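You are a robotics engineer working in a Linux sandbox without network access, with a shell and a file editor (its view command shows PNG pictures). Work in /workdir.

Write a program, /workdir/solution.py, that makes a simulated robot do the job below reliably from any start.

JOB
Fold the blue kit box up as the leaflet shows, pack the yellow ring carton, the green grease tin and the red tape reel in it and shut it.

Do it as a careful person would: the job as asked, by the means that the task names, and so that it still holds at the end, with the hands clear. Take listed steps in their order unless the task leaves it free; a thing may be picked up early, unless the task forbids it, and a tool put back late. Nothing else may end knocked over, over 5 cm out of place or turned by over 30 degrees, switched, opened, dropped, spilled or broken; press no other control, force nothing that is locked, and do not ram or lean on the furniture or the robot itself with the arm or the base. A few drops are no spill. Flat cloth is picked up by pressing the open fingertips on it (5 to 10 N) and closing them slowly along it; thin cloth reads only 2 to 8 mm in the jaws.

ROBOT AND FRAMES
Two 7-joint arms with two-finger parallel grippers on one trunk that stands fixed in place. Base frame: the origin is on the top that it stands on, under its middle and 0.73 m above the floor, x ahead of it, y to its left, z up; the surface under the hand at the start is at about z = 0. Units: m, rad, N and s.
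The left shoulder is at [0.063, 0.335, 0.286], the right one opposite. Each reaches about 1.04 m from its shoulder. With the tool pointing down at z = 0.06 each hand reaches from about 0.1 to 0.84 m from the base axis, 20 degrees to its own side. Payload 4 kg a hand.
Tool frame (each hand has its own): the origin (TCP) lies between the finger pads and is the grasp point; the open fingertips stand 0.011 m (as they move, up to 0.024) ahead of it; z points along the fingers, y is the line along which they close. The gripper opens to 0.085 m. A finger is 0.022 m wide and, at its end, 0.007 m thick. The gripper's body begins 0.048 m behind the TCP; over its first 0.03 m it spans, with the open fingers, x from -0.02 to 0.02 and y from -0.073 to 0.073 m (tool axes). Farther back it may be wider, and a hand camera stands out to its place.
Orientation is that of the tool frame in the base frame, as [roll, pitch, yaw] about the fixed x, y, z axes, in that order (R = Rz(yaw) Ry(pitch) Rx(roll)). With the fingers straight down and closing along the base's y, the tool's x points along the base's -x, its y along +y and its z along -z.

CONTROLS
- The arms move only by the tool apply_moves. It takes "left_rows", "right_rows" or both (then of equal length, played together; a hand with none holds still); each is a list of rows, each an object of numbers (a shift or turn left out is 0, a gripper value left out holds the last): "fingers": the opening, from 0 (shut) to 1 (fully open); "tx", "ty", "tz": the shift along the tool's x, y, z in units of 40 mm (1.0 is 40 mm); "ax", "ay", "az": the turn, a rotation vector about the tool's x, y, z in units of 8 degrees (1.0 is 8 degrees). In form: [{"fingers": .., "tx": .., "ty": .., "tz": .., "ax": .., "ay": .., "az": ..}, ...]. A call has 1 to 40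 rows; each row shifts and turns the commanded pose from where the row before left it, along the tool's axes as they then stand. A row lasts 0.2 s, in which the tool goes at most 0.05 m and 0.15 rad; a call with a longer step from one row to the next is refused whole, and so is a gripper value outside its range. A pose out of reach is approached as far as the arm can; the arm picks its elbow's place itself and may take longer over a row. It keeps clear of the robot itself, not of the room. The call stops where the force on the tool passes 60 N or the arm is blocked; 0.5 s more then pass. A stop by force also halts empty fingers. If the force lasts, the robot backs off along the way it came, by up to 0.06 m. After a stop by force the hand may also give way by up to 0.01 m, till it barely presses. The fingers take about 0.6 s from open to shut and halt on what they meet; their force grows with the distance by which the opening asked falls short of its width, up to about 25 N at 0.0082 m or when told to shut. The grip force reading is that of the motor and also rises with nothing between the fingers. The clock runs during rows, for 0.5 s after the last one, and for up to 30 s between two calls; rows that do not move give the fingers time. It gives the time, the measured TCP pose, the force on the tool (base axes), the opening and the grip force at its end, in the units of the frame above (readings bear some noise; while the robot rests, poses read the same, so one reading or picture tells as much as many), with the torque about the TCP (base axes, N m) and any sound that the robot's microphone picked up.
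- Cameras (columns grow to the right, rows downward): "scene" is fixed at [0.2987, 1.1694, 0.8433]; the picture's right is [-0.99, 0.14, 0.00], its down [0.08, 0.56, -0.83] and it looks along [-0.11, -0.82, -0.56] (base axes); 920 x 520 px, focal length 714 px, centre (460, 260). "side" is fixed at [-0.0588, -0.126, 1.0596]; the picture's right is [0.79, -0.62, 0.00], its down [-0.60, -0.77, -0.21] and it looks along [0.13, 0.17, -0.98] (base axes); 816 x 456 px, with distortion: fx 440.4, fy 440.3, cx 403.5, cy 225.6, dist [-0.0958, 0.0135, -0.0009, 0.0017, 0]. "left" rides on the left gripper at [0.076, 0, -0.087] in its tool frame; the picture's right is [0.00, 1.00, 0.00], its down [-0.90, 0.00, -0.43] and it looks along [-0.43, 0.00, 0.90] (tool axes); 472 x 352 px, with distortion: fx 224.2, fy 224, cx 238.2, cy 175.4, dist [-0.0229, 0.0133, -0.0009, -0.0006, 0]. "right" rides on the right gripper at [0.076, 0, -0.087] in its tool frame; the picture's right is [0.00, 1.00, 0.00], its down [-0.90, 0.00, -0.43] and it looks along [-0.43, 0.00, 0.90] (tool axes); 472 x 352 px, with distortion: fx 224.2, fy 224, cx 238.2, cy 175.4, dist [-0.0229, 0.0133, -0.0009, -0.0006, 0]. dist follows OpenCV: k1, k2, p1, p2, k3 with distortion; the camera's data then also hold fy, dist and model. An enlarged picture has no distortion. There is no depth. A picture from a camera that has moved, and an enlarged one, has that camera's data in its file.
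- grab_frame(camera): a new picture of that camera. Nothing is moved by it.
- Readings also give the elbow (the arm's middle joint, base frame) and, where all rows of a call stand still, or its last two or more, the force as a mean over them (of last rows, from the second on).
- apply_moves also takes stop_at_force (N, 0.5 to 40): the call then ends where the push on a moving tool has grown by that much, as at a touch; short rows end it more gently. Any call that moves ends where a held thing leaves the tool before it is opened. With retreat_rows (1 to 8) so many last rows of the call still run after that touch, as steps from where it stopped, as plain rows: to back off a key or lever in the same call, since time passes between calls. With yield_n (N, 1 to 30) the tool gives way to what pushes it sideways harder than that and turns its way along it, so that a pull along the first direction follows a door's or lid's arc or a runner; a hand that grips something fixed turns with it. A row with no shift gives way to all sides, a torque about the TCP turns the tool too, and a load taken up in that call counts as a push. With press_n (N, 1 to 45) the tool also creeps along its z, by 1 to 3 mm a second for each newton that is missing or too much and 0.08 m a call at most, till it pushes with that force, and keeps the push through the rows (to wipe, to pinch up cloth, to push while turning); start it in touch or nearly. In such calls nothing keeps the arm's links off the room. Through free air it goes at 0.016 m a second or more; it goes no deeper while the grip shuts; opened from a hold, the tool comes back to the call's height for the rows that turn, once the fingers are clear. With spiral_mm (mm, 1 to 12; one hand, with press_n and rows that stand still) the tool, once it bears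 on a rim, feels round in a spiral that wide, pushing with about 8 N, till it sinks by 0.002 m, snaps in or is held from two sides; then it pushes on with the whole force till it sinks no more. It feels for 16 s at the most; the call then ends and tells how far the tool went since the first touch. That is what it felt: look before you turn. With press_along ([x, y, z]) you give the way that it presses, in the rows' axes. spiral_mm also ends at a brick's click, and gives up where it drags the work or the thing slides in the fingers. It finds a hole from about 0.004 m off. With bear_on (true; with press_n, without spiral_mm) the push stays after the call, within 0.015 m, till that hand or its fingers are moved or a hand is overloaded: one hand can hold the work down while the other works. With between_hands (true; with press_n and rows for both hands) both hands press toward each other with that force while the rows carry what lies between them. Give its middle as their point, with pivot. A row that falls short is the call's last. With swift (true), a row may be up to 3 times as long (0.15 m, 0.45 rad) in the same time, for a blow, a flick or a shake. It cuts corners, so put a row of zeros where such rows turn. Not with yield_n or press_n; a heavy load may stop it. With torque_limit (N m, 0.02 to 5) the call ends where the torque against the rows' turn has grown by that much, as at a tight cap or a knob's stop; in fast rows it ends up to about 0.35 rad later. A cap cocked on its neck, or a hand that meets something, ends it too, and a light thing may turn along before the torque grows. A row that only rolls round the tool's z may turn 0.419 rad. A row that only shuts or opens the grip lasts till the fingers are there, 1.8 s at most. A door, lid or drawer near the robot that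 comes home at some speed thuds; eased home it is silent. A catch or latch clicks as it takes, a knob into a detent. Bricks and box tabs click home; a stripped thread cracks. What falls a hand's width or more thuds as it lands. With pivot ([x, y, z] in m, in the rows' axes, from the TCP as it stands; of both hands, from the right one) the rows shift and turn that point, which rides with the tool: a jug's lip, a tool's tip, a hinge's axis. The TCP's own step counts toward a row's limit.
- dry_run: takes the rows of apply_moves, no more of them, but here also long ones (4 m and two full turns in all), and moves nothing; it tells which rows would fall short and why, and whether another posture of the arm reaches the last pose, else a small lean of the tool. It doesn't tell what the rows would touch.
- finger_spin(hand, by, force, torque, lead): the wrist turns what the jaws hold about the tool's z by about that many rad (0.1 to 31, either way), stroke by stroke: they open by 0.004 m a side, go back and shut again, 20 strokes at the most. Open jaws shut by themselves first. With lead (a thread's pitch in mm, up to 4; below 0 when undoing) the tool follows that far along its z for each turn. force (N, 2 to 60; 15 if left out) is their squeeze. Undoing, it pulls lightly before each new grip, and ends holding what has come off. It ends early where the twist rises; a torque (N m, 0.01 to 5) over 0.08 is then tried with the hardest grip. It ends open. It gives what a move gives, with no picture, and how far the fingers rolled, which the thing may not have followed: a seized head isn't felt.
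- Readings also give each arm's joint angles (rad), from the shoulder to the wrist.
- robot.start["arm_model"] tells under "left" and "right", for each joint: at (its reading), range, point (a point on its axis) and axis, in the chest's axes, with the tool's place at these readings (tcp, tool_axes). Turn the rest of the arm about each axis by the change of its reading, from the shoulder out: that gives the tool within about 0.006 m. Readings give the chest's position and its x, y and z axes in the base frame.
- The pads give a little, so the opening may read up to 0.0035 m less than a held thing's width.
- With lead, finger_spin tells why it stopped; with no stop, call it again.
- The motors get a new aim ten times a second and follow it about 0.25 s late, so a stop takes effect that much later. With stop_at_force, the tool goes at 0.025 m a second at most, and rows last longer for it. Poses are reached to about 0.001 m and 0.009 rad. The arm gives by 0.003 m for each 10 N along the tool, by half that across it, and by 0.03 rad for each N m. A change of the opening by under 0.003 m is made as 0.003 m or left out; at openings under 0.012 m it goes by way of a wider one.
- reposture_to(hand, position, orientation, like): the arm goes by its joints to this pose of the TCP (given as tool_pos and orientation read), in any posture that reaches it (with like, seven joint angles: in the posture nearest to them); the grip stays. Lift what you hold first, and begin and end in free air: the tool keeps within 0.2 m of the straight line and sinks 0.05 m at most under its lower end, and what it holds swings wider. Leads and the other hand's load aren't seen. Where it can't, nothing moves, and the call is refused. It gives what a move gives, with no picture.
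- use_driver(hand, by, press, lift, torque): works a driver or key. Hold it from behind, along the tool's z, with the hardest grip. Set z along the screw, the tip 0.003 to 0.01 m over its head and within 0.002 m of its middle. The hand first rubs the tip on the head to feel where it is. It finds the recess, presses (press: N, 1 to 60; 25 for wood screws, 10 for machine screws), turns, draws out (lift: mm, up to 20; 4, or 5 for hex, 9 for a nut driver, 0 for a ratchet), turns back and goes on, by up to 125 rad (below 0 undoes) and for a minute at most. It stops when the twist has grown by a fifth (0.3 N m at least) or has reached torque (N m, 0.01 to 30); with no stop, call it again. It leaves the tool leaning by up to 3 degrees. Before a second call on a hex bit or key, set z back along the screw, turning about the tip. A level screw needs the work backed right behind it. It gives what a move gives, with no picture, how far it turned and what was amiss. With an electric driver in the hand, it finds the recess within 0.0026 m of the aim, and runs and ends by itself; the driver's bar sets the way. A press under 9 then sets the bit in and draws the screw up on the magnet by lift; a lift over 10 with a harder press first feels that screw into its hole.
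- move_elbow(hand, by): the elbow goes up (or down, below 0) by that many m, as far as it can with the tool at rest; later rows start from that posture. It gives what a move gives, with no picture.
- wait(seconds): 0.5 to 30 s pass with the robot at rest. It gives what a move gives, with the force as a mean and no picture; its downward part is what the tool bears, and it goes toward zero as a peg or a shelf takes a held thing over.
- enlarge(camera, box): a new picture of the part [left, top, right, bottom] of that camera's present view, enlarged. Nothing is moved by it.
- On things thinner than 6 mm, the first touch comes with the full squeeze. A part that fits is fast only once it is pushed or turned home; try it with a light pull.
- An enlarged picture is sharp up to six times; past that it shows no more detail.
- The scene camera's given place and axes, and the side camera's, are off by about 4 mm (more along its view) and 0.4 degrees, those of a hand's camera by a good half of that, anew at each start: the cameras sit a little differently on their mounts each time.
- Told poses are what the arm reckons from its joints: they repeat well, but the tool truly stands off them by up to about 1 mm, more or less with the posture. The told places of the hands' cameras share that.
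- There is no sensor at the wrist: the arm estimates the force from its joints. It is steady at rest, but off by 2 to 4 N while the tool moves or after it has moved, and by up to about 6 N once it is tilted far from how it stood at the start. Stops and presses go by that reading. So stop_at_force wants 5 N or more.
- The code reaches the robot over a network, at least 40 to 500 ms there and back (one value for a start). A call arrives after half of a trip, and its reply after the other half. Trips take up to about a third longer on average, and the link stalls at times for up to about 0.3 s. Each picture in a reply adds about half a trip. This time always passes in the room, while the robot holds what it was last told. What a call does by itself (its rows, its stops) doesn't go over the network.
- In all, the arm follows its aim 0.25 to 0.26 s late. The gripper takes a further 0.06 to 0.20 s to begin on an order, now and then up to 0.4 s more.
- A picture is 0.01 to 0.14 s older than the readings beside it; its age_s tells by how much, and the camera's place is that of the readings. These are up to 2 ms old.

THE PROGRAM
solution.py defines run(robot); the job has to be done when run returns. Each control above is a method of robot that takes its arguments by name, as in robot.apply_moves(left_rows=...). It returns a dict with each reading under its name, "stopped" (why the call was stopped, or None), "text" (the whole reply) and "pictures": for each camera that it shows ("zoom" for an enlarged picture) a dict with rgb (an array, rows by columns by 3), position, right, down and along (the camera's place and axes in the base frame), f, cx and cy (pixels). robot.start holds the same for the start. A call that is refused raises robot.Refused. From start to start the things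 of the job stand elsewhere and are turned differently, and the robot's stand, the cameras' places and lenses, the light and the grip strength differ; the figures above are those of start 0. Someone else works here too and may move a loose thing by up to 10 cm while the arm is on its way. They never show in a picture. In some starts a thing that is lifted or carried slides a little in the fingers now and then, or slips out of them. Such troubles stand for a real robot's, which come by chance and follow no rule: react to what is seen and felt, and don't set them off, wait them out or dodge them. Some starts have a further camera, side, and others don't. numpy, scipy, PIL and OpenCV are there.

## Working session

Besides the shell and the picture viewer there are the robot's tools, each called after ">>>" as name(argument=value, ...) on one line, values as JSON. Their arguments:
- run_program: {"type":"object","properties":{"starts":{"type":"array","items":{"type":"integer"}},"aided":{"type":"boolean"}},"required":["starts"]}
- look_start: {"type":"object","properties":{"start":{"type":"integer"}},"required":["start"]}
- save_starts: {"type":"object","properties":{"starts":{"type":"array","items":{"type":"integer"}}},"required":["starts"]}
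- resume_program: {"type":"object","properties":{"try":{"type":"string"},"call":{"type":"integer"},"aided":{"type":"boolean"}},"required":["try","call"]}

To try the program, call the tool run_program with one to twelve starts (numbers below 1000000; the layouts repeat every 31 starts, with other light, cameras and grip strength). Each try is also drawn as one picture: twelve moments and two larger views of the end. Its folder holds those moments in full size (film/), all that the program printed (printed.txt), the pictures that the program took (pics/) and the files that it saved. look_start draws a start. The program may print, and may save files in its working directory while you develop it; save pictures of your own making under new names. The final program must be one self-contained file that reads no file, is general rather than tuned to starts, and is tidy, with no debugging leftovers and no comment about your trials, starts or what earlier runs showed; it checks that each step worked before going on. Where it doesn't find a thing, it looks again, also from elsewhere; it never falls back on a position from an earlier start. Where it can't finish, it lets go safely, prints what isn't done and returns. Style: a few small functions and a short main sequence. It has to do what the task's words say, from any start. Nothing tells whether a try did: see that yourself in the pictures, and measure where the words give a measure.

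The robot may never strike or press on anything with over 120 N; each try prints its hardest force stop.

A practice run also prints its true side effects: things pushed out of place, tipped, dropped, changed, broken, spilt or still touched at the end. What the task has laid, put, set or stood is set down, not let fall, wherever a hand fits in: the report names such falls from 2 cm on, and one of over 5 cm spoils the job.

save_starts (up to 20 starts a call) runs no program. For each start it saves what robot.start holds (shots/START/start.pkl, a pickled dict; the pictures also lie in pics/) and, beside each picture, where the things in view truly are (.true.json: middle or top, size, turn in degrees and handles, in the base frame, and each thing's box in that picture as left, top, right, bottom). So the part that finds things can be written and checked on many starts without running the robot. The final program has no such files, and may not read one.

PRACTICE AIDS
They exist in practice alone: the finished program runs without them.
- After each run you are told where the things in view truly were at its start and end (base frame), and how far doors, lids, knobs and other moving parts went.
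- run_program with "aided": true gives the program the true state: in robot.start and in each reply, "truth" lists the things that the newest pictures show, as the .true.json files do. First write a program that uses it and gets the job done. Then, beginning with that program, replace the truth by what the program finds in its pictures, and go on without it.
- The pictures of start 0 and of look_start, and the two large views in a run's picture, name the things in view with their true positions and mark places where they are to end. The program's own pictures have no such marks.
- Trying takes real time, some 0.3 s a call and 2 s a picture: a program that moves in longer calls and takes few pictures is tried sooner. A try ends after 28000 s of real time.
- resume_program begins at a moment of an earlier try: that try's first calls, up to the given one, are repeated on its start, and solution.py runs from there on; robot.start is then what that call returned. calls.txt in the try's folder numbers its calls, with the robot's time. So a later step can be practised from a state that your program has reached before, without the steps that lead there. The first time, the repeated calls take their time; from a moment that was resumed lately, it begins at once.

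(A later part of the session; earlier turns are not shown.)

```bash
cd /workdir; cat src/d_jobs.py
```

```text
# ---------------------------------------------------------------- folding

OUTER, INNER = 1, -1
LID_LENGTH, WALL_LENGTH = 153.1, 39


def swept(world, *states):
    """Blocks for the box as it is, and as it will be with its hinges in each of these states."""
    blocks = standing(world.angles)
    for state in states:
        blocks += standing({**world.angles, **state}, set(PANELS) - set(carried_by(state)))
    return blocks


def swing_points(world, name, angles):
    """Points through which a panel and all on it pass, off the table, at these angles of its hinge."""
    points = np.vstack([box_points({**world.angles, name: angle}, 40, carried_by([name])) for angle in angles])
    return points[points[:, 2] > 5]


def pointing(p, name):
    """A hand's direction by its yaw, its lean toward its camera and its sway across that."""
    return turn(Z, getattr(p, name + "_yaw")) @ aim(0, getattr(p, name + "_lean"), getattr(p, name + "_sway"))


def pointing_ranges(name, lean, sway):
    return {name + "_yaw": (-200, 200), name + "_lean": (-lean, lean), name + "_sway": (-sway, sway)}


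def shut_fingers(x, y, z, direction):
    """The pose with the shut fingertips over x and y, and their lowest corner at z."""
    rise = PAD_HALF_WIDTH * abs(direction[..., 2, 0]) + PAD_THICKNESS * abs(direction[..., 2, 1])
    return shift(x, y, z + rise) @ direction @ shift(z=-tip(0))


def stroke(p, hinge, blocks, speed, points, width, tilt, pad=OUTER, pause=ROW_TIME,
           inward=0, sink=0, roll=None, twist=0):
    """The worker straddles a hinge, and the end of one pad's face follows (outward, up) points."""
    x, z, width, tilt = np.broadcast_arrays(*np.transpose(points), width, tilt)
    roll = p.roll if roll is None else roll
    poses = (place(*hinge) @ shift(x - inward + PAD_HALF_WIDTH * abs(sin(twist)), p.along,
                                   z - sink + PAD_HALF_WIDTH * abs(sin(roll)))
             @ turn(Z, twist) @ aim(90 * p.camera, tilt, roll) @ shift(0, -pad * p.camera * width / 2, -tip(width)))
    return Leg(WORKER, blocks, poses, width, speed, pause)


def stroke_ranges(along, roll):
    return {"camera": [-1, 1], "along": (-along, along), "roll": (-roll, roll)}


PEEL_RANGES = {"rock": [-1, 1], "squeeze": [6], "sink": [1.8]}


def peel(p, hinge, blocks, size, radius, width):
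    """Get a pad under the edge of a flat panel, and bend the panel up a little.

    One corner of the pad lifts the edge by friction while the pad rocks onto its other corner,
    which is then turned in below the edge. catch_edge feels how much squeeze and sink that takes."""
    rock, lead, trail = 11 * p.rock, -9 * p.rock, 5 * p.rock
    go = partial(stroke, p, hinge, blocks, width=width, tilt=4.5, roll=0, twist=lead)
    press, a = partial(go, 5, inward=p.squeeze, sink=p.sink), np.arange(10, 36, 5)
    return [go(FAST, [(size + NEAR, HOVER)]), go(30, [(size + NEAR, NEAR)]),
            partial(catch_edge, hinge=hinge, choice=p),
            press(np.c_[size - np.array([0, 0.5, 1, 1.5, 2]), (0.5, 1, 2, 3, 3)],
                  roll=rock * np.array([0.35, 0.7, 1, 1, 1]),
                  twist=lead + (trail - lead) * np.array([0, 0, 0, 0.57, 1])),
            press(np.c_[size - radius * (1 - cos(a)) - 3, radius * sin(a) - 2.5],
                  tilt=np.interp(a, (5, 15), (6, 13)), twist=trail * np.interp(a, (20, 35), (1, 0)),
                  roll=p.roll + (rock - p.roll) * np.interp(a, (15, 35), (1, 0))),
            partial(edge_is_held, hinge=hinge)]


def reach_out(p, role, poses):
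    """How far from under its shoulder a hand is at these poses in the box's frame."""
    return length((p.frame @ poses - shoulder(p.side * role))[..., :2, 3])


def in_line(p, hinge):
    """The cost of pushing out of line with the hand that holds, and of a rolled hand."""
    offset = (p.hold_y - hinge[1]) * cos(hinge[2]) - (p.hold_x - hinge[0]) * sin(hinge[2]) - p.along
    return (offset / 12) ** 2 + (p.roll / 7) ** 2 + (p.along / 40) ** 2


def held_down(name, spot, force, blocks, card, ranges, work, taste, outcome):
    """A job for the worker, during which the helper presses the card down within spot."""
    def legs(p):
        def helper(z, speed):
            return Leg(HELPER, blocks, shut_fingers(p.hold_x, p.hold_y, z, pointing(p, "hold")), 0, speed)

        hover, *rest = work(p)
        return [helper(HOVER, FAST), hover, partial(still_there, frame=p.frame), helper(NEAR, 30),
                partial(bear_down, role=HELPER, force=force), *rest, helper(10, 8), helper(HOVER, FAST),
                partial(observe, expected=outcome)]

    def weak_hold(p):
        far = np.maximum(reach_out(p, HELPER, shift(p.hold_x, p.hold_y)) - 600, 0)
        return (far / 100) ** 2 + (p.hold_lean / 25) ** 2 + (p.hold_sway / 11) ** 2

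    return Job(name, {"hold_x": spot[0], "hold_y": spot[1], **pointing_ranges("hold", 30, 18), **ranges},
               legs, lambda p: taste(p) + weak_hold(p), card=card)


def flap_job(world, name):
    """Fold a side, a wing or the lid's flap. Card springs back, so it is bent well over."""
    hinge, angle, failures = PANELS[name].hinge, world.angles[name], world.tries[f"fold the {name}"]
    size, along, spot = ((39, 45, ((-45, 45), (-65, 65))) if name in SIDES else
                         (30.5, 25, ((-40, 40), (150, 255))) if name in WINGS else
                         (30.4, 35, ((-55, 55), (165, 245))))
    eared = any(world.angles[ear] > 30 for ear in carried_by([name])[1:])
    top = 93 if name == "lid flap" else 99 if eared else 170
    creep = 3 + 2 * failures if top > 100 else 1
    blocks = standing(world.angles, but=carried_by([name]))

    def work(p):
        go = partial(stroke, p, hinge, blocks, width=45, tilt=5)
        if angle < 15:
            legs, a = peel(p, hinge, blocks, size, size, 45), np.arange(45, 91, 15)
        else:
            a = np.linspace(np.clip(angle - 25, 15, 60), 90, 6)
            x, z = size * cos(a[0]) + 9, max(0, size * sin(a[0]) - 9)
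            legs = [go(FAST, [(x, HOVER)]), go(25, [(x, z + 10)]), go(8, [(x, z)])]
        legs.append(go(8, np.c_[size * cos(a) - 2, np.maximum(size * sin(a) - 10, 0)],
                       inward=0.7 * p.squeeze * np.interp(a, (45, 90), (1, 0))))
        a, radius = np.linspace(90, top, 2 + (top - 90) // 10), size - 9
        arc = np.c_[radius * cos(a) - 2 * sin(a), 1.5 + radius * sin(a) + 2 * cos(a)]
        widths = np.interp(a, (97, 132), (45, 22))
        return legs + [go(6, arc[1:], width=widths[1:]), partial(note_give, choice=p),
                       go(6, arc[-1:], width=widths[-1], sink=p.sink, pause=creep),
                       go(15, [*arc[-2::-2], (14, radius), (14, 45)], width=widths[-1]),
                       go(FAST, [(14, HOVER)], width=widths[-1])]

    return held_down(f"fold the {name}", spot, 32,
                     swept(world, {name: 90}, {name: (90 + top) / 2}, {name: top}),
                     swing_points(world, name, np.arange(max(angle, 12), 91, 25)),
                     {**stroke_ranges(along, 18), **PEEL_RANGES}, work, partial(in_line, hinge=hinge),
                     {name: 89 if name in SIDES else 95 if name in WINGS else 48,
                      **{ear: world.angles[ear] if eared else -15 for ear in carried_by([name])[1:]}})


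def ear_job(world, name):
    """Shut fingers sweep an ear round into the box, then set its side upright again."""
    side = PANELS[name].parent
    sx, sy = np.sign(PANELS[name].hinge[:2])
    blocks = standing(world.angles, but=[name, side])

    def work(p):
        direction = pointing(p, "push")

        def against(speed, x, y, z, nx, ny, gap):
            """The fingers stand this gap off upright card that faces (nx, ny) at x and y."""
            across = [direction[..., 0, i] * nx + direction[..., 1, i] * ny for i in (X, Y, Z)]
            reach = (CARD / 2 + gap + PAD_HALF_WIDTH * abs(across[X]) + 10 * abs(across[Y])
                     + np.maximum(across[Z], 0) * np.maximum(WALL_LENGTH - z, 0))
            poses = shift(x + reach * nx, y + reach * ny, z) @ direction @ shift(z=-tip(0))
            return Leg(WORKER, blocks, poses, 0, speed)

        def ear(speed, a, z=10, gap=0):
            a = np.array(a)
            return against(speed, sx * (82 - 34 * sin(a)), sy * (78.3 + 34 * cos(a)), np.array(z),
                           sx * cos(a), sy * sin(a), gap)

        def wall(speed, z, gap):
            return against(speed, sx * 81.5, sy * 50, np.array(z), sx, 0, np.array(gap))

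        return [ear(FAST, -60, HOVER, 14), ear(FAST, -60, gap=14), ear(12, range(-60, 91, 15)),
                ear(12, np.linspace(100, 168, 7))._replace(pause=2), ear(15, 168, (10, 45, 58), 12),
                wall(FAST, (58, 28), 18), wall(8, 28, -4.5)._replace(pause=1), wall(15, 28, 14), wall(FAST, HOVER, 14)]

    def taste(p):
        """Fingers that lean over the ear push at its top, and so press its tip into the card below."""
        over = np.maximum(pointing(p, "push")[..., :2, 2] * (6 * sx, 10 * sy), 0)
        return ((p.push_lean / 10) ** 2 + (p.push_sway / 8) ** 2 + length(over) ** 2
                + (np.hypot(p.hold_x, p.hold_y) / 60) ** 2)

    return held_down(f"fold the {name}", ((-55, 55), (-50, 50)), 28, swept(world, {name: 90}, {name: 140}),
                     swing_points(world, name, (30, 60)), pointing_ranges("push", 20, 15), work, taste,
                     {name: 86, side: 88})


def front_job(world):
    """Raise the front wall, roll it over the ears and pinch it until its tabs click home."""
    hinge = PANELS["front wall"].hinge
    blocks = standing(world.angles, but=ROLLED + EARS)
    wall, top, inner = (world.angles[name] for name in ROLLED)

    def work(p):
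        outside = partial(stroke, p, hinge, blocks, width=60, tilt=4)
        inside = partial(outside, pad=INNER)
        curl = [*peel(p, hinge, blocks, 82, 43, 60),
                outside(8, [(68, 26), (62, 34), (52.5, 44), (42, 53)], inward=p.squeeze * np.array([0.5, 0.3, 0.1, 0])),
                outside(10, [(25, 63), (7, 68), (-10, 67), (-25, 63)], width=(60, 50, 40, 30)),
                outside(8, [(-30, 58), (-32, 50), (-33, 42)], width=30, pause=1),
                outside(20, [(-22, 60), (0, 72), (30, 70), (56, 64)], width=(30, 40, 55, 60), pause=0),
                outside(25, [(56, 92)])]
        tip_in = [inside(FAST, [(58, 92), (58, 56)], width=0),
                  inside(10, [(32, 58), (11, 61), (-5, 60), (-15, 54), (-21, 46), (-22, 41.5)], width=0,
                         tilt=(4, 4, 0, -5, -10, -12)),
                  partial(note_give, choice=p),
                  inside(6, [(-22, 41.5)] * 5 + [(-24, 41.5), (-28, 41)], width=(0, 0, 8, 16, 26, 34, 38),
                         tilt=[-12] * 6 + [0], sink=p.sink)]
        a = np.linspace(np.clip(wall - 15, 10, 45), 90, 7)
        arc = np.c_[WALL_LENGTH * cos(a) - 1, np.maximum(WALL_LENGTH * sin(a) - 9, 0)]
        straddle = [outside(FAST, [(arc[0, 0] + 16, 92)]), outside(25, [arc[0] + (16, 10)]),
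                    outside(8, [arc[0] + (16, 0), *arc]), outside(6, [(-1, 37)] * 4, width=(60, 50, 40, 30), tilt=17)]
        legs = straddle if top + inner > 82 else tip_in if wall + top + inner > 60 else curl + tip_in
        legs += [inside(4, [(x, z)], width=width, tilt=tilt, sink=share * p.sink) for x, z, width, tilt, share in (
            (-30, 39, 35, 8, 1), (-30, 36, 33, 8, 1), (-29, 29, 31, 4, 0.7), (-25, 24, 26, 2, 0.4),
            (-27, 15, 28, 0, 0), (-26, 8, 27, 0, 0), (-20, 9, 21, 0, 0), (-15, 12, 16, 0, 0))]
        legs += [inside(4, [(-8, z)] * 2, width=9, tilt=tilt)._replace(width=0)
                 for z, tilt in ((12, 0), (9, 8), (7, -8), (6, 4), (6, -8), (6, 4), (6, -8), (9, 0))]
        inside = partial(inside, tilt=0)
        return legs + [inside(6, [(-15, 15)] * 2, width=22), inside(30, [(-15, 62)], width=22),
                       inside(8, [(-6, 62), (-6, WALL_HEIGHT + NEAR - CARD)], width=0),
                       partial(bear_down, role=WORKER, force=30), inside(20, [(-6, HOVER + 15)], width=0)]

    return held_down("fold the front wall", ((-55, 55), (-10, 70)), 30, standing(world.angles),
                     swing_points(world, "front wall", (8, 25, 50)), {**stroke_ranges(10, 15), **PEEL_RANGES}, work,
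                     partial(in_line, hinge=hinge), dict.fromkeys(ROLLED, 90))


def lift_job(world):
    """Swing the lid up by its flap, so that it stays off the table for a finger to get behind it."""
    hinge = PANELS["back wall"].hinge
    blocks = standing(world.angles, but=carried_by(["back wall"]))

    def work(p):
        def swing(speed, a, tilt, width, out=0, back=0):
            a, radius = np.array(a), LID_LENGTH + WALL_LENGTH
            poses = (place(*hinge) @ shift(radius * cos(a) + out, p.along, CARD / 2 + radius * sin(a))
                     @ aim(90 * p.camera, -np.array(tilt), p.roll) @ shift(z=-32 - np.array(back)))
            return Leg(WORKER, blocks, poses, width, speed)

        low = world.angles["back wall"] + 0.8 * world.angles["lid"]
        up = np.linspace(low, 85, 18)[1:]
        return [swing(FAST, low, 0, 50, 10, HOVER - 10), swing(FAST, low, 0, 50, 10, 20), swing(8, low, 0, 50, 10),
                swing(8, [low] * 4, 0, np.array([35, 20, 3, 0]), np.array([7, 4, 0, 0])), swing(8, low, 0, 0),
                swing(25, up, (up - low) * 21 / (85 - low), 0), swing(35, (75, 60, 45, 30), 21, 0),
                swing(8, (30, 30), 21, 50), swing(FAST, 30, 21, 50, back=60)._replace(pause=1.5)]

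    return held_down("raise the lid", ((-50, 50), (-50, 30)), 22,
                     swept(world, {"back wall": 45}, {"back wall": 85, "lid flap": 30}),
                     swing_points(world, "back wall", (3, 15, 30, 50, 70, 85)), stroke_ranges(35, 15), work,
                     lambda p: 0.3 * in_line(p, hinge) + (p.roll / 10) ** 2, {"back wall": 25, "lid": 3})


def close_job(world):
    """The worker tips the lid over from behind; the helper steadies the box and tucks the flap in."""
    hinge = PANELS["back wall"].hinge
    wall, lid, flap = (world.angles[name] for name in ("back wall", "lid", "lid flap"))
    now, tipped = standing(world.angles), standing({**world.angles, "back wall": 90, "lid": 50})

    def way(angle):
        return np.stack([cos(angle), sin(angle)], -1)

    def legs(p):
        def edge(role, speed, points, lean, blocks=()):
            """The shut fingertips' edge that faces the lid follows (backward, up) points."""
            along, roll, flip = (getattr(p, f"{name}{role}") for name in ("along", "roll", "flip"))
            x, z = np.transpose(points)
            poses = (place(*hinge) @ shift(x, along, z) @ aim(90 - 90 * role, role * np.array(lean), roll)
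                     @ shift(PAD_HALF_WIDTH) @ turn(Z, flip) @ shift(z=-tip(0)))
            return Leg(role, blocks, poses, 0, speed)

        def behind_lid(walls, lids, lean=25, gap=0):
            slope = np.add(walls, lids)
            corner = (0, CARD / 2) + WALL_LENGTH * way(walls) + 154.5 * way(slope) + CARD / 2 * way(slope - 90)
            return corner - 20 * way(np.maximum(slope, 90 - lean)) + gap * way(-lean)

        def on_flap(slopes, bends, gap=0):
            """Points on the flap's outside; the arms give as it is bent, which is made up for."""
            slopes = np.minimum(slopes, max(180 - wall - lid, 12))
            ahead = 180 - slopes + np.maximum(bends, min(flap, 70))
            give = np.interp(bends, (60, 100), (0, 3))[..., None]
            return ((3, 40.3) + LID_LENGTH * way(180 - slopes) + 17 * way(ahead)
                    + (CARD / 2 + gap - give) * way(ahead - 90))

        def on_front(depth):
            return (-157.4, 45.4) + depth * way(-65)

        push, steady = partial(edge, WORKER), partial(edge, HELPER)
        start, walls = behind_lid(wall, lid, gap=35), np.linspace(wall, 90, 13)
        bent = max(lid, 10)
        lids = np.interp(np.arange(13), (0, 5), (lid, bent))
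        if wall + lid < 150:
            tip_over = [
                steady(FAST, [on_front(-50)], 25, now), push(FAST, [start + (0, 70)], 25, now),
                partial(still_there, frame=p.frame),
                steady(FAST, [on_front(-8)], 25), steady(4, [on_front(5)], 25),
                push(FAST, [start], 25), push(8, [behind_lid(wall, lid, gap=-2)], 25),
                push(20, behind_lid(walls[:6], lids[:6], gap=-2), 25),
                push(20, behind_lid(walls[6:], lids[6:]), 25),
                push(20, behind_lid(90, np.linspace(bent, max(bent, 50), 9)), 25),
                steady(5, [on_front(-5)], 25), steady(FAST, [on_front(-35) - (30, 0)], 25, tipped),
                push(15, behind_lid(90, np.linspace(max(bent, 53), 62, 4), 28), 28),
                steady(FAST, [on_flap(28, 51) + (-41, 24), on_flap(28, 51, gap=15)], 28),
                steady(6, on_flap((28, 25, 22), 52), 28),
                push(FAST, [behind_lid(90, 62, 28) + 30 * way(62), (15, 100), (15, 25)], (28, 15, 15)),
                push(6, [(3, 25)], 15)]
        else:
            tip_over = [steady(FAST, [on_flap(28, 0, gap=20) + (-10, 50)], 28, now), push(FAST, [(20, 100)], 15, now),
                        partial(still_there, frame=p.frame), push(FAST, [(15, 25)], 15), push(6, [(3, 25)], 15),
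                        steady(FAST, [on_flap(28, 0, gap=15)], 28), steady(6, on_flap((28, 25, 22), 52), 28)]
        return [*tip_over,
                steady(5, on_flap([20] + [18] * 7, (54, 58, 68, 78, 88, 98, 108, 117)), (24, 20, *[18] * 6)),
                steady(5, on_flap((15, 12, 10, 7.6), (114, 111, 109, 107)), (17, 15, 12, 8)),
                steady(5, on_flap(7.6, 107) + [(-10, 0), (-22, 4)], 8),
                steady(FAST, [on_flap(7.6, 107) + (-22, 40), (-116, 90)], 10),
                lambda world: world.expect({"back wall": 87, "lid": 85, "lid flap": 85}),
                *[leg for z in (57, 52, 47, 42.5)
                  for leg in (steady(6, [(-116, z)], 10), partial(lid_follows, home=z < 43))],
                steady(6, [(-116, 62)], 10), push(FAST, [(20, 25), (30, 110)], 15),
                steady(FAST, [(-140, 130)], 10), partial(observe, expected={"lid": 85})]

    def taste(p):
        return sum((getattr(p, f"along{role}") / 20) ** 2 + (getattr(p, f"roll{role}") / 9) ** 2
                   for role in (WORKER, HELPER))

    return Job("shut the lid", {f"{name}{role}": span for role in (WORKER, HELPER) for name, span in (
        ("along", (-35, 35)), ("roll", (-20, 20)), ("flip", [0, 180]))}, legs, taste,
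               card=swing_points(world, "back wall", (wall, 60, 90)))


# ---------------------------------------------------------------- moving the box and the items

SLOTS = {"ring carton": (0, 39), "grease tin": (-32, -22), "tape reel": (32, -22)}


def watching(p, points):
    """The cost of an idle helper that does not have these points of the box's frame in view."""
    return 4 * (1 - in_view(free_hand(p, HELPER)[:, 0], points, 420).mean(-1, keepdims=True))


def carry_job(world, target):
    """Slide the box along the way to the target, as far as the arm goes.

    It is pinched by a raised side, or, while it lies flat, dragged by both fingertips."""
    raised = [np.sign(PANELS[name].hinge[0]) for name in SIDES if 70 < world.angles[name] < 105]
    frames = inverse(world.frame) @ box_way(world, target, np.linspace(0, 1, 4))[0]
    blocks = standing(world.angles)
    passing = [Block(into @ inverse(frame), half + 20, 0) for into, half, _ in blocks for frame in frames]
    wide, shut, high = (28, 0, 0) if raised else (70, 70, 3)

    def pressed(p, poses):
        """Flat card needs some 14 N, and an arm gives the more the farther out it reaches."""
        return poses if raised else shift(z=-np.maximum(2 + reach_out(p, WORKER, poses) ** 2 / 28000, 4.5)) @ poses

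    def legs(p):
        if raised:
            slope = np.where(p.wall < 0, *(world.angles[name] for name in SIDES))
            grip = (place(81.5 * p.wall, 0, 90 - 90 * p.wall) @ shift(15 * cos(slope), p.along, 16)
                    @ aim(90 * p.camera, 90 - slope, p.roll) @ shift(z=-tip(0)))
        else:
            grip = (place(p.x, p.y, p.yaw) @ shift(z=CARD + PAD_HALF_WIDTH * abs(sin(p.roll))) @ aim(0, p.roll)
                    @ shift(z=-tip(wide)))
        way = inverse(p.frame) @ box_way(world, target, p.share * np.linspace(0, 1, 13))
        near, above = shift(z=high) @ grip, shift(z=HOVER - 16 * bool(raised)) @ grip
        return [Leg(HELPER, passing, free_hand(p, HELPER), OPEN, FAST), Leg(WORKER, blocks, above, wide, FAST),
                partial(still_there, frame=p.frame), Leg(WORKER, (), near, wide, 25),
                Leg(WORKER, (), pressed(p, grip).repeat(3, 1), shut, 4),
                Leg(WORKER, (), pressed(p, way[:, 1:] @ grip), shut, 20),
                Leg(WORKER, (), (way[:, -1:] @ near).repeat(2, 1), wide, 25),
                Leg(WORKER, (), way[:, -1:] @ above, wide, FAST), partial(observe, moved_to=(p.frame @ way)[0, -1])]

    def taste(p):
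        arrival = (inverse(p.frame) @ box_way(world, target, p.share))[:, 0]
        off_middle = p.along if raised else np.hypot(p.x, p.y - 40) / 2
        return (25 * (1 - p.share) + (p.roll / 10) ** 2 + (off_middle / 35) ** 2
                + watching(p, apply(arrival, box_points(world.angles, 200)[::6])))

    ranges = ({"wall": raised, **stroke_ranges(45, 20)} if raised else
              {"x": (-30, 30), "y": (-40, 220), "yaw": (-200, 200), "roll": (-25, 25)})
    return Job("move the box", {"share": (0.25, 1), **ranges, **free_ranges(HELPER)}, legs, taste)


def item_job(world, name, title, ranges, goal, taste, packing):
    """Pick an item up and set it down at goal(p), a pose in the box's frame.

    In a tight spot the jaws may come askew to it, since it turns as they shut."""
    item = ITEMS[name]
    blocks = standing(world.angles) + [item_block(other, inverse(world.frame) @ world.item_pose(other))
                                       for other in world.packed]
    distant = [Block(into, half + 20, rounding) for into, half, rounding in blocks]
    skew = 0 if packing or item.round else 35
    wide, firm, loose = min(item.width + 30 + skew, OPEN), item.width - 7, item.width + 7
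    in_hand = world.held and {"side": [world.worker],
                              "lean": [-np.degrees(np.arcsin(world.arms.pose[world.worker][2, 0]))]}

    def legs(p):
        grip = (shift(z=4 + PAD_HALF_WIDTH * abs(sin(p.lean))) @ turn(Z, p.grip_yaw) @ aim(0, p.lean)
                @ shift(z=-tip(item.width)))
        source, target = inverse(p.frame) @ world.item_pose(name) @ turn(Z, p.skew), goal(p)

        def at(pose, heights, width, speed):
            return Leg(WORKER, blocks, pose @ shift(z=np.array(heights)) @ grip, width, speed)

        pick = [at(source, HOVER, wide, FAST), partial(item_still_there, name=name), at(source, 22, wide, FAST),
                at(source, 0, wide, 10), at(source, (0, 0, 0), firm, 10), partial(take_hold, name=name),
                at(source, (10, HOVER), firm, 25), partial(take_hold, name=name)]
        return [Leg(HELPER, distant, free_hand(p, HELPER), OPEN, FAST), *([] if in_hand else pick),
                at(target, HOVER, firm, FREE_WAY), *[partial(still_there, frame=p.frame)] * packing,
                at(target, 12, firm, 20), at(target, -0.5, firm, 4),
                partial(put_down, name=name, pose=target[0, 0], packing=packing),
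                at(target, (-0.5, -0.5), loose, 4), at(target, (20, HOVER), loose, 20),
                partial(item_in_place, name=name)]

    turning = (-200, 200) if item.round else [0, 180]
    ranges = {"grip_yaw": turning, "put_yaw": turning, "lean": (-40, 40), "skew": (-skew, skew), **ranges,
              **free_ranges(HELPER), **(in_hand or {})}
    return Job(title, ranges, legs, lambda p: taste(p) + (p.lean / 15) ** 2 + (p.skew / 10) ** 2
               + watching(p, lifted(INSIDE, CARD)), name)


def pack_job(world, name):
    others = [item_block(other, place(*world.items[other][:3])) for other in world.packed]
    slot = np.array(SLOTS[name])

    def goal(p):
        return shift(z=CARD) @ place(p.x, p.y, p.put_yaw)

    def taste(p):
        rim = apply(goal(p), item_rim(name))
        spare = np.minimum(np.minimum(rim[..., :2] - INSIDE[0], INSIDE[1] - rim[..., :2]).min((-1, -2)),
                           gap_to_blocks(rim, 0, others) - 6)
        return 3 * np.maximum(-spare, 0) + (np.hypot(p.x - slot[0], p.y - slot[1]) / 5) ** 2 / (1 + 9 * len(others))

    return item_job(world, name, f"pack the {name}", {"x": (-45, 45), "y": (-40, 45)}, goal, taste, True)


def aside_job(world, name, frames):
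    """Put an item down on bare table, well away from the box at each of these frames."""
    outline = apply(frames, box_points(world.angles, 60)).reshape(-1, 3)[:, :2]
    others = np.array([world.item_pose(other)[:2, 3] for other in world.items if other != name])

    def taste(p):
        spot = np.c_[p.x, p.y]
        near_box, near_item = (length(spot[:, None] - points).min(1) for points in (outline, others))
        elbow_room = world.room.gap(lifted(spot, 110))
        spare = np.min([world.room.floor_gap(lifted(spot, 0)) - 50, elbow_room - 60, near_box - 70, near_item - 90], 0)
        return (2 * np.maximum(-spare, 0) + 0.1 * np.maximum(130 - near_box, 0) + 0.1 * np.maximum(170 - elbow_room, 0)
                + 0.01 * length(spot - frames[-1, :2, 3]))[:, None]

    return item_job(world, name, f"set the {name} aside", {"x": (-100, 750), "y": (-750, 750), "put_yaw": (-200, 200)},
                    lambda p: inverse(p.frame) @ place(p.x, p.y, p.put_yaw), taste, False)
```

```bash
cd /workdir; cat src/e_main.py
```

```text
# ---------------------------------------------------------------- checking

MOST_YIELD = 24
HINGE_GROUPS = [ROLLED, ["back wall", "lid"], *([name] for name in SIDES + EARS + WINGS + ["lid flap"])]


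def locate_box(world, pictures, guess=None, unsure=(), hinges=False):
    """Bring the box up to date, and with hinges also those of them that don't look as expected."""
    fit = fit_box(pictures, world.box if guess is None else guess, unsure)
    for group in HINGE_GROUPS * hinges:
        if fit.share > 0.3 and any(fit.misses[name] > max(fit.hits[name], 6) for name in carried_by(group)):
            other = fit_box(pictures, rough_angles(pictures, fit.values, group), group)
            fit = other if other.share > fit.share + 0.01 else fit
    if fit.share > 0.6:
        world.box = fit.values
        return fit


def locate_item(world, pictures, name, reach=130):
    """Bring an item up to date from the surest sighting within reach of where it was."""
    pose = world.item_pose(name)
    for seen in sightings(pictures, name):
        distance = length(pose[:2, 3] - seen[:2])
        if distance < reach and seen.doubt < (11 if distance < 20 and reach < 50 else 5):
            old_yaw = bearing(pose[0, 0], pose[1, 0])
            pose = place(seen.x, seen.y, old_yaw + wrap(2 * (seen.yaw - old_yaw)) / 2 * (not ITEMS[name].round))
            world.put(name, pose)
            return True
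    return False


def look_at(world, points, reach=400):
    """Pictures of these points from new places."""
    old = dict(world.arms.pose)

    def worth(tools):
        return sum(30 * in_view(tool, points, reach).mean(-1) - 4 * tool[:, :2, 0] @ old[side][:2, 0]
                   for side, tool in tools.items())

    return look_from(world, worth)


def observe(world, expected=(), moved_to=None):
    """See what has become of the box, from other places too if the first look does not tell."""
    world.expect(dict(expected), moved_to)
    pictures, wanted = world.pictures(), carried_by(list(expected)[:1] or ["base"])
    for reach in (130, 220, 350, 600):
        fit = locate_box(world, pictures, None, expected, True)
        if not fit:
            guess = rough_place(pictures + world.pictures(world.fixed_cameras), world.box, reach, reach / 3)
            fit = locate_box(world, pictures, guess, expected, True)
        if fit and (sum(fit.hits[name] for name in wanted) >= 8 or reach > 300):
            for name in set(world.items) - set(world.packed) - {world.held}:
                locate_item(world, pictures, name)
            return
        points = box_points(world.angles, 120, wanted if fit else PANELS)
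        pictures = look_at(world, apply(world.frame if fit else place(*guess[:3]), points))
    raise Trouble("the box is not to be seen")


def find_item(world, name):
    """Look for an item round where it was, and then farther afield."""
    for attempt in range(6):
        ring = lifted(COMPASS[::4] * (90 + 60 * max(attempt - 2, 0)) + world.item_pose(name)[:2, 3], 0)
        pictures = look_at(world, ring, 380 + 40 * attempt) if attempt else world.pictures()
        pictures += world.pictures(world.fixed_cameras * (attempt > 0))
        if locate_item(world, pictures, name, 160 + 200 * attempt):
            x, y, yaw = spot_of(inverse(world.frame) @ world.item_pose(name))
            if name not in world.packed and (abs(np.array([x, y])) < 70).all():
                world.packed.append(name)
                world.items[name] = x, y, yaw
            return
    raise Trouble(f"the {name} is not to be seen")


def still_there(world, frame):
    if not locate_box(world, world.pictures()):
        raise Trouble("the box is not as it was")
    distance, angle = apart(np.reshape(frame, (4, 4)), world.frame)
    if distance > 15 or angle > 5:
        raise Trouble("the box has moved")


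def item_still_there(world, name):
    world.sought = name
    if not locate_item(world, world.pictures([HANDS[world.worker]]), name, 22):
        raise Trouble(f"the {name} is not where it was")


def push_on(world, role, via, way, force, stiffness):
    """Go by these shifts in the box's frame, then on along way until the hand meets this force.

    Returns how far along way the hand was sent, and how far of that it gave way."""
    arms, side, axes = world.arms, world.worker * role, world.frame[:3, :3]
    start, depth, way = arms.pose[side], force / stiffness, axes @ way
    world.idle_force = arms.reading(side, "ft_force")
    steps = [Step({side: shift(*axes @ point) @ start}, {}, 6) for point in via]
    for tries_left in range(5, -1, -1):
        arms.play(steps + [Step({side: shift(*axes @ via[-1] + depth * way) @ start}, {}, 6)] * 2)
        steps, met = [], (world.idle_force - arms.reading(side, "ft_force")) @ way
        yielded = (arms.pose[side] - arms.measured(side))[:3, 3] @ way
        if met > (0.9 if tries_left else 0.6) * force or yielded > MOST_YIELD - 2:
            return depth, yielded
        depth += np.clip((force - met) * yielded / met, 1.5, min(MOST_YIELD - yielded, 6)) if met > 5 else 4
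    raise Trouble("the card gives no resistance")


def bear_down(world, role, force):
    push_on(world, role, [(0, 0, CARD - NEAR)], (0, 0, -1), force, 5.5)


def catch_edge(world, hinge, choice):
    """Run the pad along the table against a flat panel's edge, which also shows where that is.

    An arm that pushes toward its own shoulder tends to rise, so it is aimed a little down."""
    out, on_table = np.array([cos(hinge[2]), sin(hinge[2]), 0]), np.array([0, 0, -NEAR - 1.8])
    reach = (inverse(world.frame) @ (world.arms.pose[world.worker] - shoulder(world.worker)))[:2, 3]
    way = (0, 0, -max(0.2 * reach @ out[:2] / length(reach), -0.05)) - out
    depth, yielded = push_on(world, WORKER, [on_table, on_table - NEAR * out], way, 14, 2.4)
    beyond = np.clip(depth - yielded - 1, -5, 10)
    world.expect({}, world.frame @ shift(*-beyond * out))
    choice.squeeze, choice.sink = depth - beyond, 1.8 - depth * way[Z]


def note_give(world, choice):
    """How far the card has pushed the worker up, so that the next legs can make up for it."""
    arms = world.arms
    choice.sink = np.clip((arms.measured(world.worker) - arms.pose[world.worker])[Z, 3], 0, 10)


def edge_is_held(world, hinge):
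    push = world.arms.reading(world.worker, "ft_force") - world.idle_force
    if push @ world.frame[:3, :3] @ (cos(hinge[2]), sin(hinge[2]), 0) < 3.5:
        raise Trouble("the edge has slipped off the pad")


def lid_follows(world, home):
    world.lid_home = False
    if world.arms.reading(-world.worker, "ft_force")[Z] > 20:
        raise Trouble("the lid does not go down")
    world.lid_home = home


def in_fingers(world, name):
    return -5.5 < world.arms.opening(world.worker) - ITEMS[name].width < 8


def take_hold(world, name):
    if not in_fingers(world, name):
        raise Trouble(f"the {name} is not in the fingers")
    world.held = name


def put_down(world, name, pose, packing):
    take_hold(world, name)
    world.held = None
    world.packed += [name] * packing
    world.put(name, world.frame @ pose)


def item_in_place(world, name):
    pictures = world.pictures()
    locate_box(world, pictures)
    if not locate_item(world, pictures, name, 30):
        pose = world.item_pose(name)
        world.packed = [other for other in world.packed if other != name]
        world.put(name, pose)
        raise Trouble(f"the {name} is not where it was put")
    world.sought = None


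# ---------------------------------------------------------------- doing the work

CONTENT, MOVING, PATIENCE, MOST_TROUBLE = 22, 8, 8, 20


def perform(world, job, choice):
    """Go through a job's legs. After each check they are laid out anew by what it showed."""
    arms, side = world.arms, int(choice.side[0, 0])
    world.worker = side
    world.tries[job.name] += 1
    travel(world, *starts(world, job, choice))
    legs, steps = job.legs(choice), []
    for index in range(len(legs)):
        leg = legs[index]
        if isinstance(leg, Leg) and leg.speed is not FREE_WAY:
            hand, poses = side * leg.role, world.frame @ leg.poses[0]
            steps += [Step({hand: pose}, {hand: width}, leg.speed)
                      for pose, width in zip(poses, np.broadcast_to(leg.width, len(poses)))]
            steps += steps[-1:] * round(leg.pause / ROW_TIME)
            continue
        arms.play(steps, carrying=bool(world.held))
        steps = []
        if isinstance(leg, Leg):
            travel(world, {side * leg.role: world.frame @ leg.poses[0, 0]}, {})
        else:
            leg(world)
            choice.frame = world.frame[None, None]
            legs = job.legs(choice)


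def arrange(world, jobs):
    """One of the jobs and a way to do it, after moving the box or an item where that is needed."""
    for effort in (1, 1, 2, 2, 3, 3, 4, 4):
        options = [(job, plan(world, job, effort=effort)) for job in jobs]
        if not any(choice and choice.cost < CONTENT for _, choice in options):
            options += [(job, plan(world, job, moving=True, effort=effort + 1)) for job in jobs]
        options = [(job, choice) for job, choice in options if choice]
        job, choice = min(options, key=lambda option: option[1].cost + MOVING * hasattr(option[1], "dx"),
                          default=(jobs[0], None))
        if not choice and (world.held or not job.held):
            continue
        if not choice:
            first = aside_job(world, job.held, world.frame[None])
        elif choice.in_the_way:
            first = aside_job(world, choice.in_the_way[0], np.array([world.frame, choice.frame[0, 0]]))
        elif hasattr(choice, "dx"):
            first = carry_job(world, choice)
        else:
            return job, choice
        way = plan(world, first, effort=effort + 1)
        if way and not way.in_the_way:
            perform(world, first, way)
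    raise Trouble(f"no way was found to {jobs[0].name}")


def let_go(world):
    """Let go of the card and take both hands up, the worker first."""
    arms = world.arms
    if world.held and not in_fingers(world, world.held):
        world.put(world.held, arms.pose[world.worker])
        world.held = None
    for side in (world.worker, -world.worker):
        pose, width = arms.pose[side], arms.width[side]
        if side == world.worker and not world.held:
            width = min(max(width, arms.opening(side)) + 8, OPEN)
        with suppress(Trouble):
            arms.play([Step({}, {side: width}, FAST)] * 2
                      + [Step({side: shift(z=max(0, HOVER + 10 - pose[2, 3])) @ pose}, {}, 15)])


def recover(world):
    """After trouble: let go and look afresh."""
    let_go(world)
    look_at(world, apply(world.frame, box_points(world.angles, 120)))
    observe(world)
    if world.sought and not world.held:
        find_item(world, world.sought)
        world.sought = None


def lid_height(angles):
    return WALL_LENGTH * sin(angles["back wall"]) + LID_LENGTH * sin(angles["back wall"] + angles["lid"])


def walls_locked(world):
    """Whether the front wall stands rolled over, and both its tabs were heard or it was pressed again."""
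    wall, top, inner = (world.angles[name] for name in ROLLED)
    return wall > 75 and top + inner > 150 and (world.arms.clicks >= 2 or world.tries["fold the front wall"] > 2)


def lid_shut(world):
    """Whether the lid was felt to go all the way down, and is seen to have stayed there."""
    return world.lid_home and world.angles["back wall"] + world.angles["lid"] > 174


def next_jobs(world):
    """The jobs that may come next in the leaflet's order, going by how the box now stands."""
    def short(names, angle):
        return [name for name in names if angles[name] < angle - 4 * min(world.tries[f"fold the {name}"], 3)]

    angles = world.angles
    if world.held:
        return [aside_job(world, world.held, world.frame[None])]
    if not walls_locked(world):
        return ([flap_job(world, name) for name in short(SIDES, 84)]
                or [ear_job(world, name) for name in short(EARS, 78)] or [front_job(world)])
    if lid_height(angles) < 48 and angles["lid"] < 45:
        return ([flap_job(world, name) for name in short(WINGS, 82)]
                or [flap_job(world, name) for name in short(["lid flap"], 40)] or [lift_job(world)])
    return ([pack_job(world, name) for name in ITEMS if name not in world.packed][:1]
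            or ([] if lid_shut(world) else [close_job(world)]))


def work(world):
    """Do one job after another until none is left."""
    troubled, jobs = False, next_jobs(world)
    while world.tries["get past trouble"] < MOST_TROUBLE:
        try:
            if troubled:
                recover(world)
            troubled, jobs = False, next_jobs(world)
            if not jobs:
                return
            if world.tries[jobs[0].name] >= PATIENCE:
                break
            perform(world, *arrange(world, jobs))
        except Trouble as trouble:
            print("Trouble:", str(trouble)[:110])
            world.tries["get past trouble"] += 1
            troubled = True
    raise Trouble(f"could not {jobs[0].name}")


def give_up(world, reason):
    """Lower what is still held until it bears on something, let go, and tell what is left."""
    arms, side = world.arms, world.worker
    if world.held:
        with suppress(Trouble):
            arms.play([Step({side: shift(z=22 - arms.pose[side][Z, 3]) @ arms.pose[side]}, {}, 5)],
                      carrying=True, stop_at_force=12)
        world.held = None
    let_go(world)
    left = (["folding the box"] * (not walls_locked(world))
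            + [f"packing the {name}" for name in ITEMS if name not in world.packed]
            + ["shutting the lid"] * (not lid_shut(world)))
    print(f"Gave up ({reason}). Not done: {', '.join(left)}.")


def run(robot):
    world = World(robot)
    try:
        survey(world)
        work(world)
    except (Trouble, robot.Refused) as reason:
        return give_up(world, reason)
    with suppress(Trouble):
        stand_back(world)
    print("The box is folded, packed and shut.")
```

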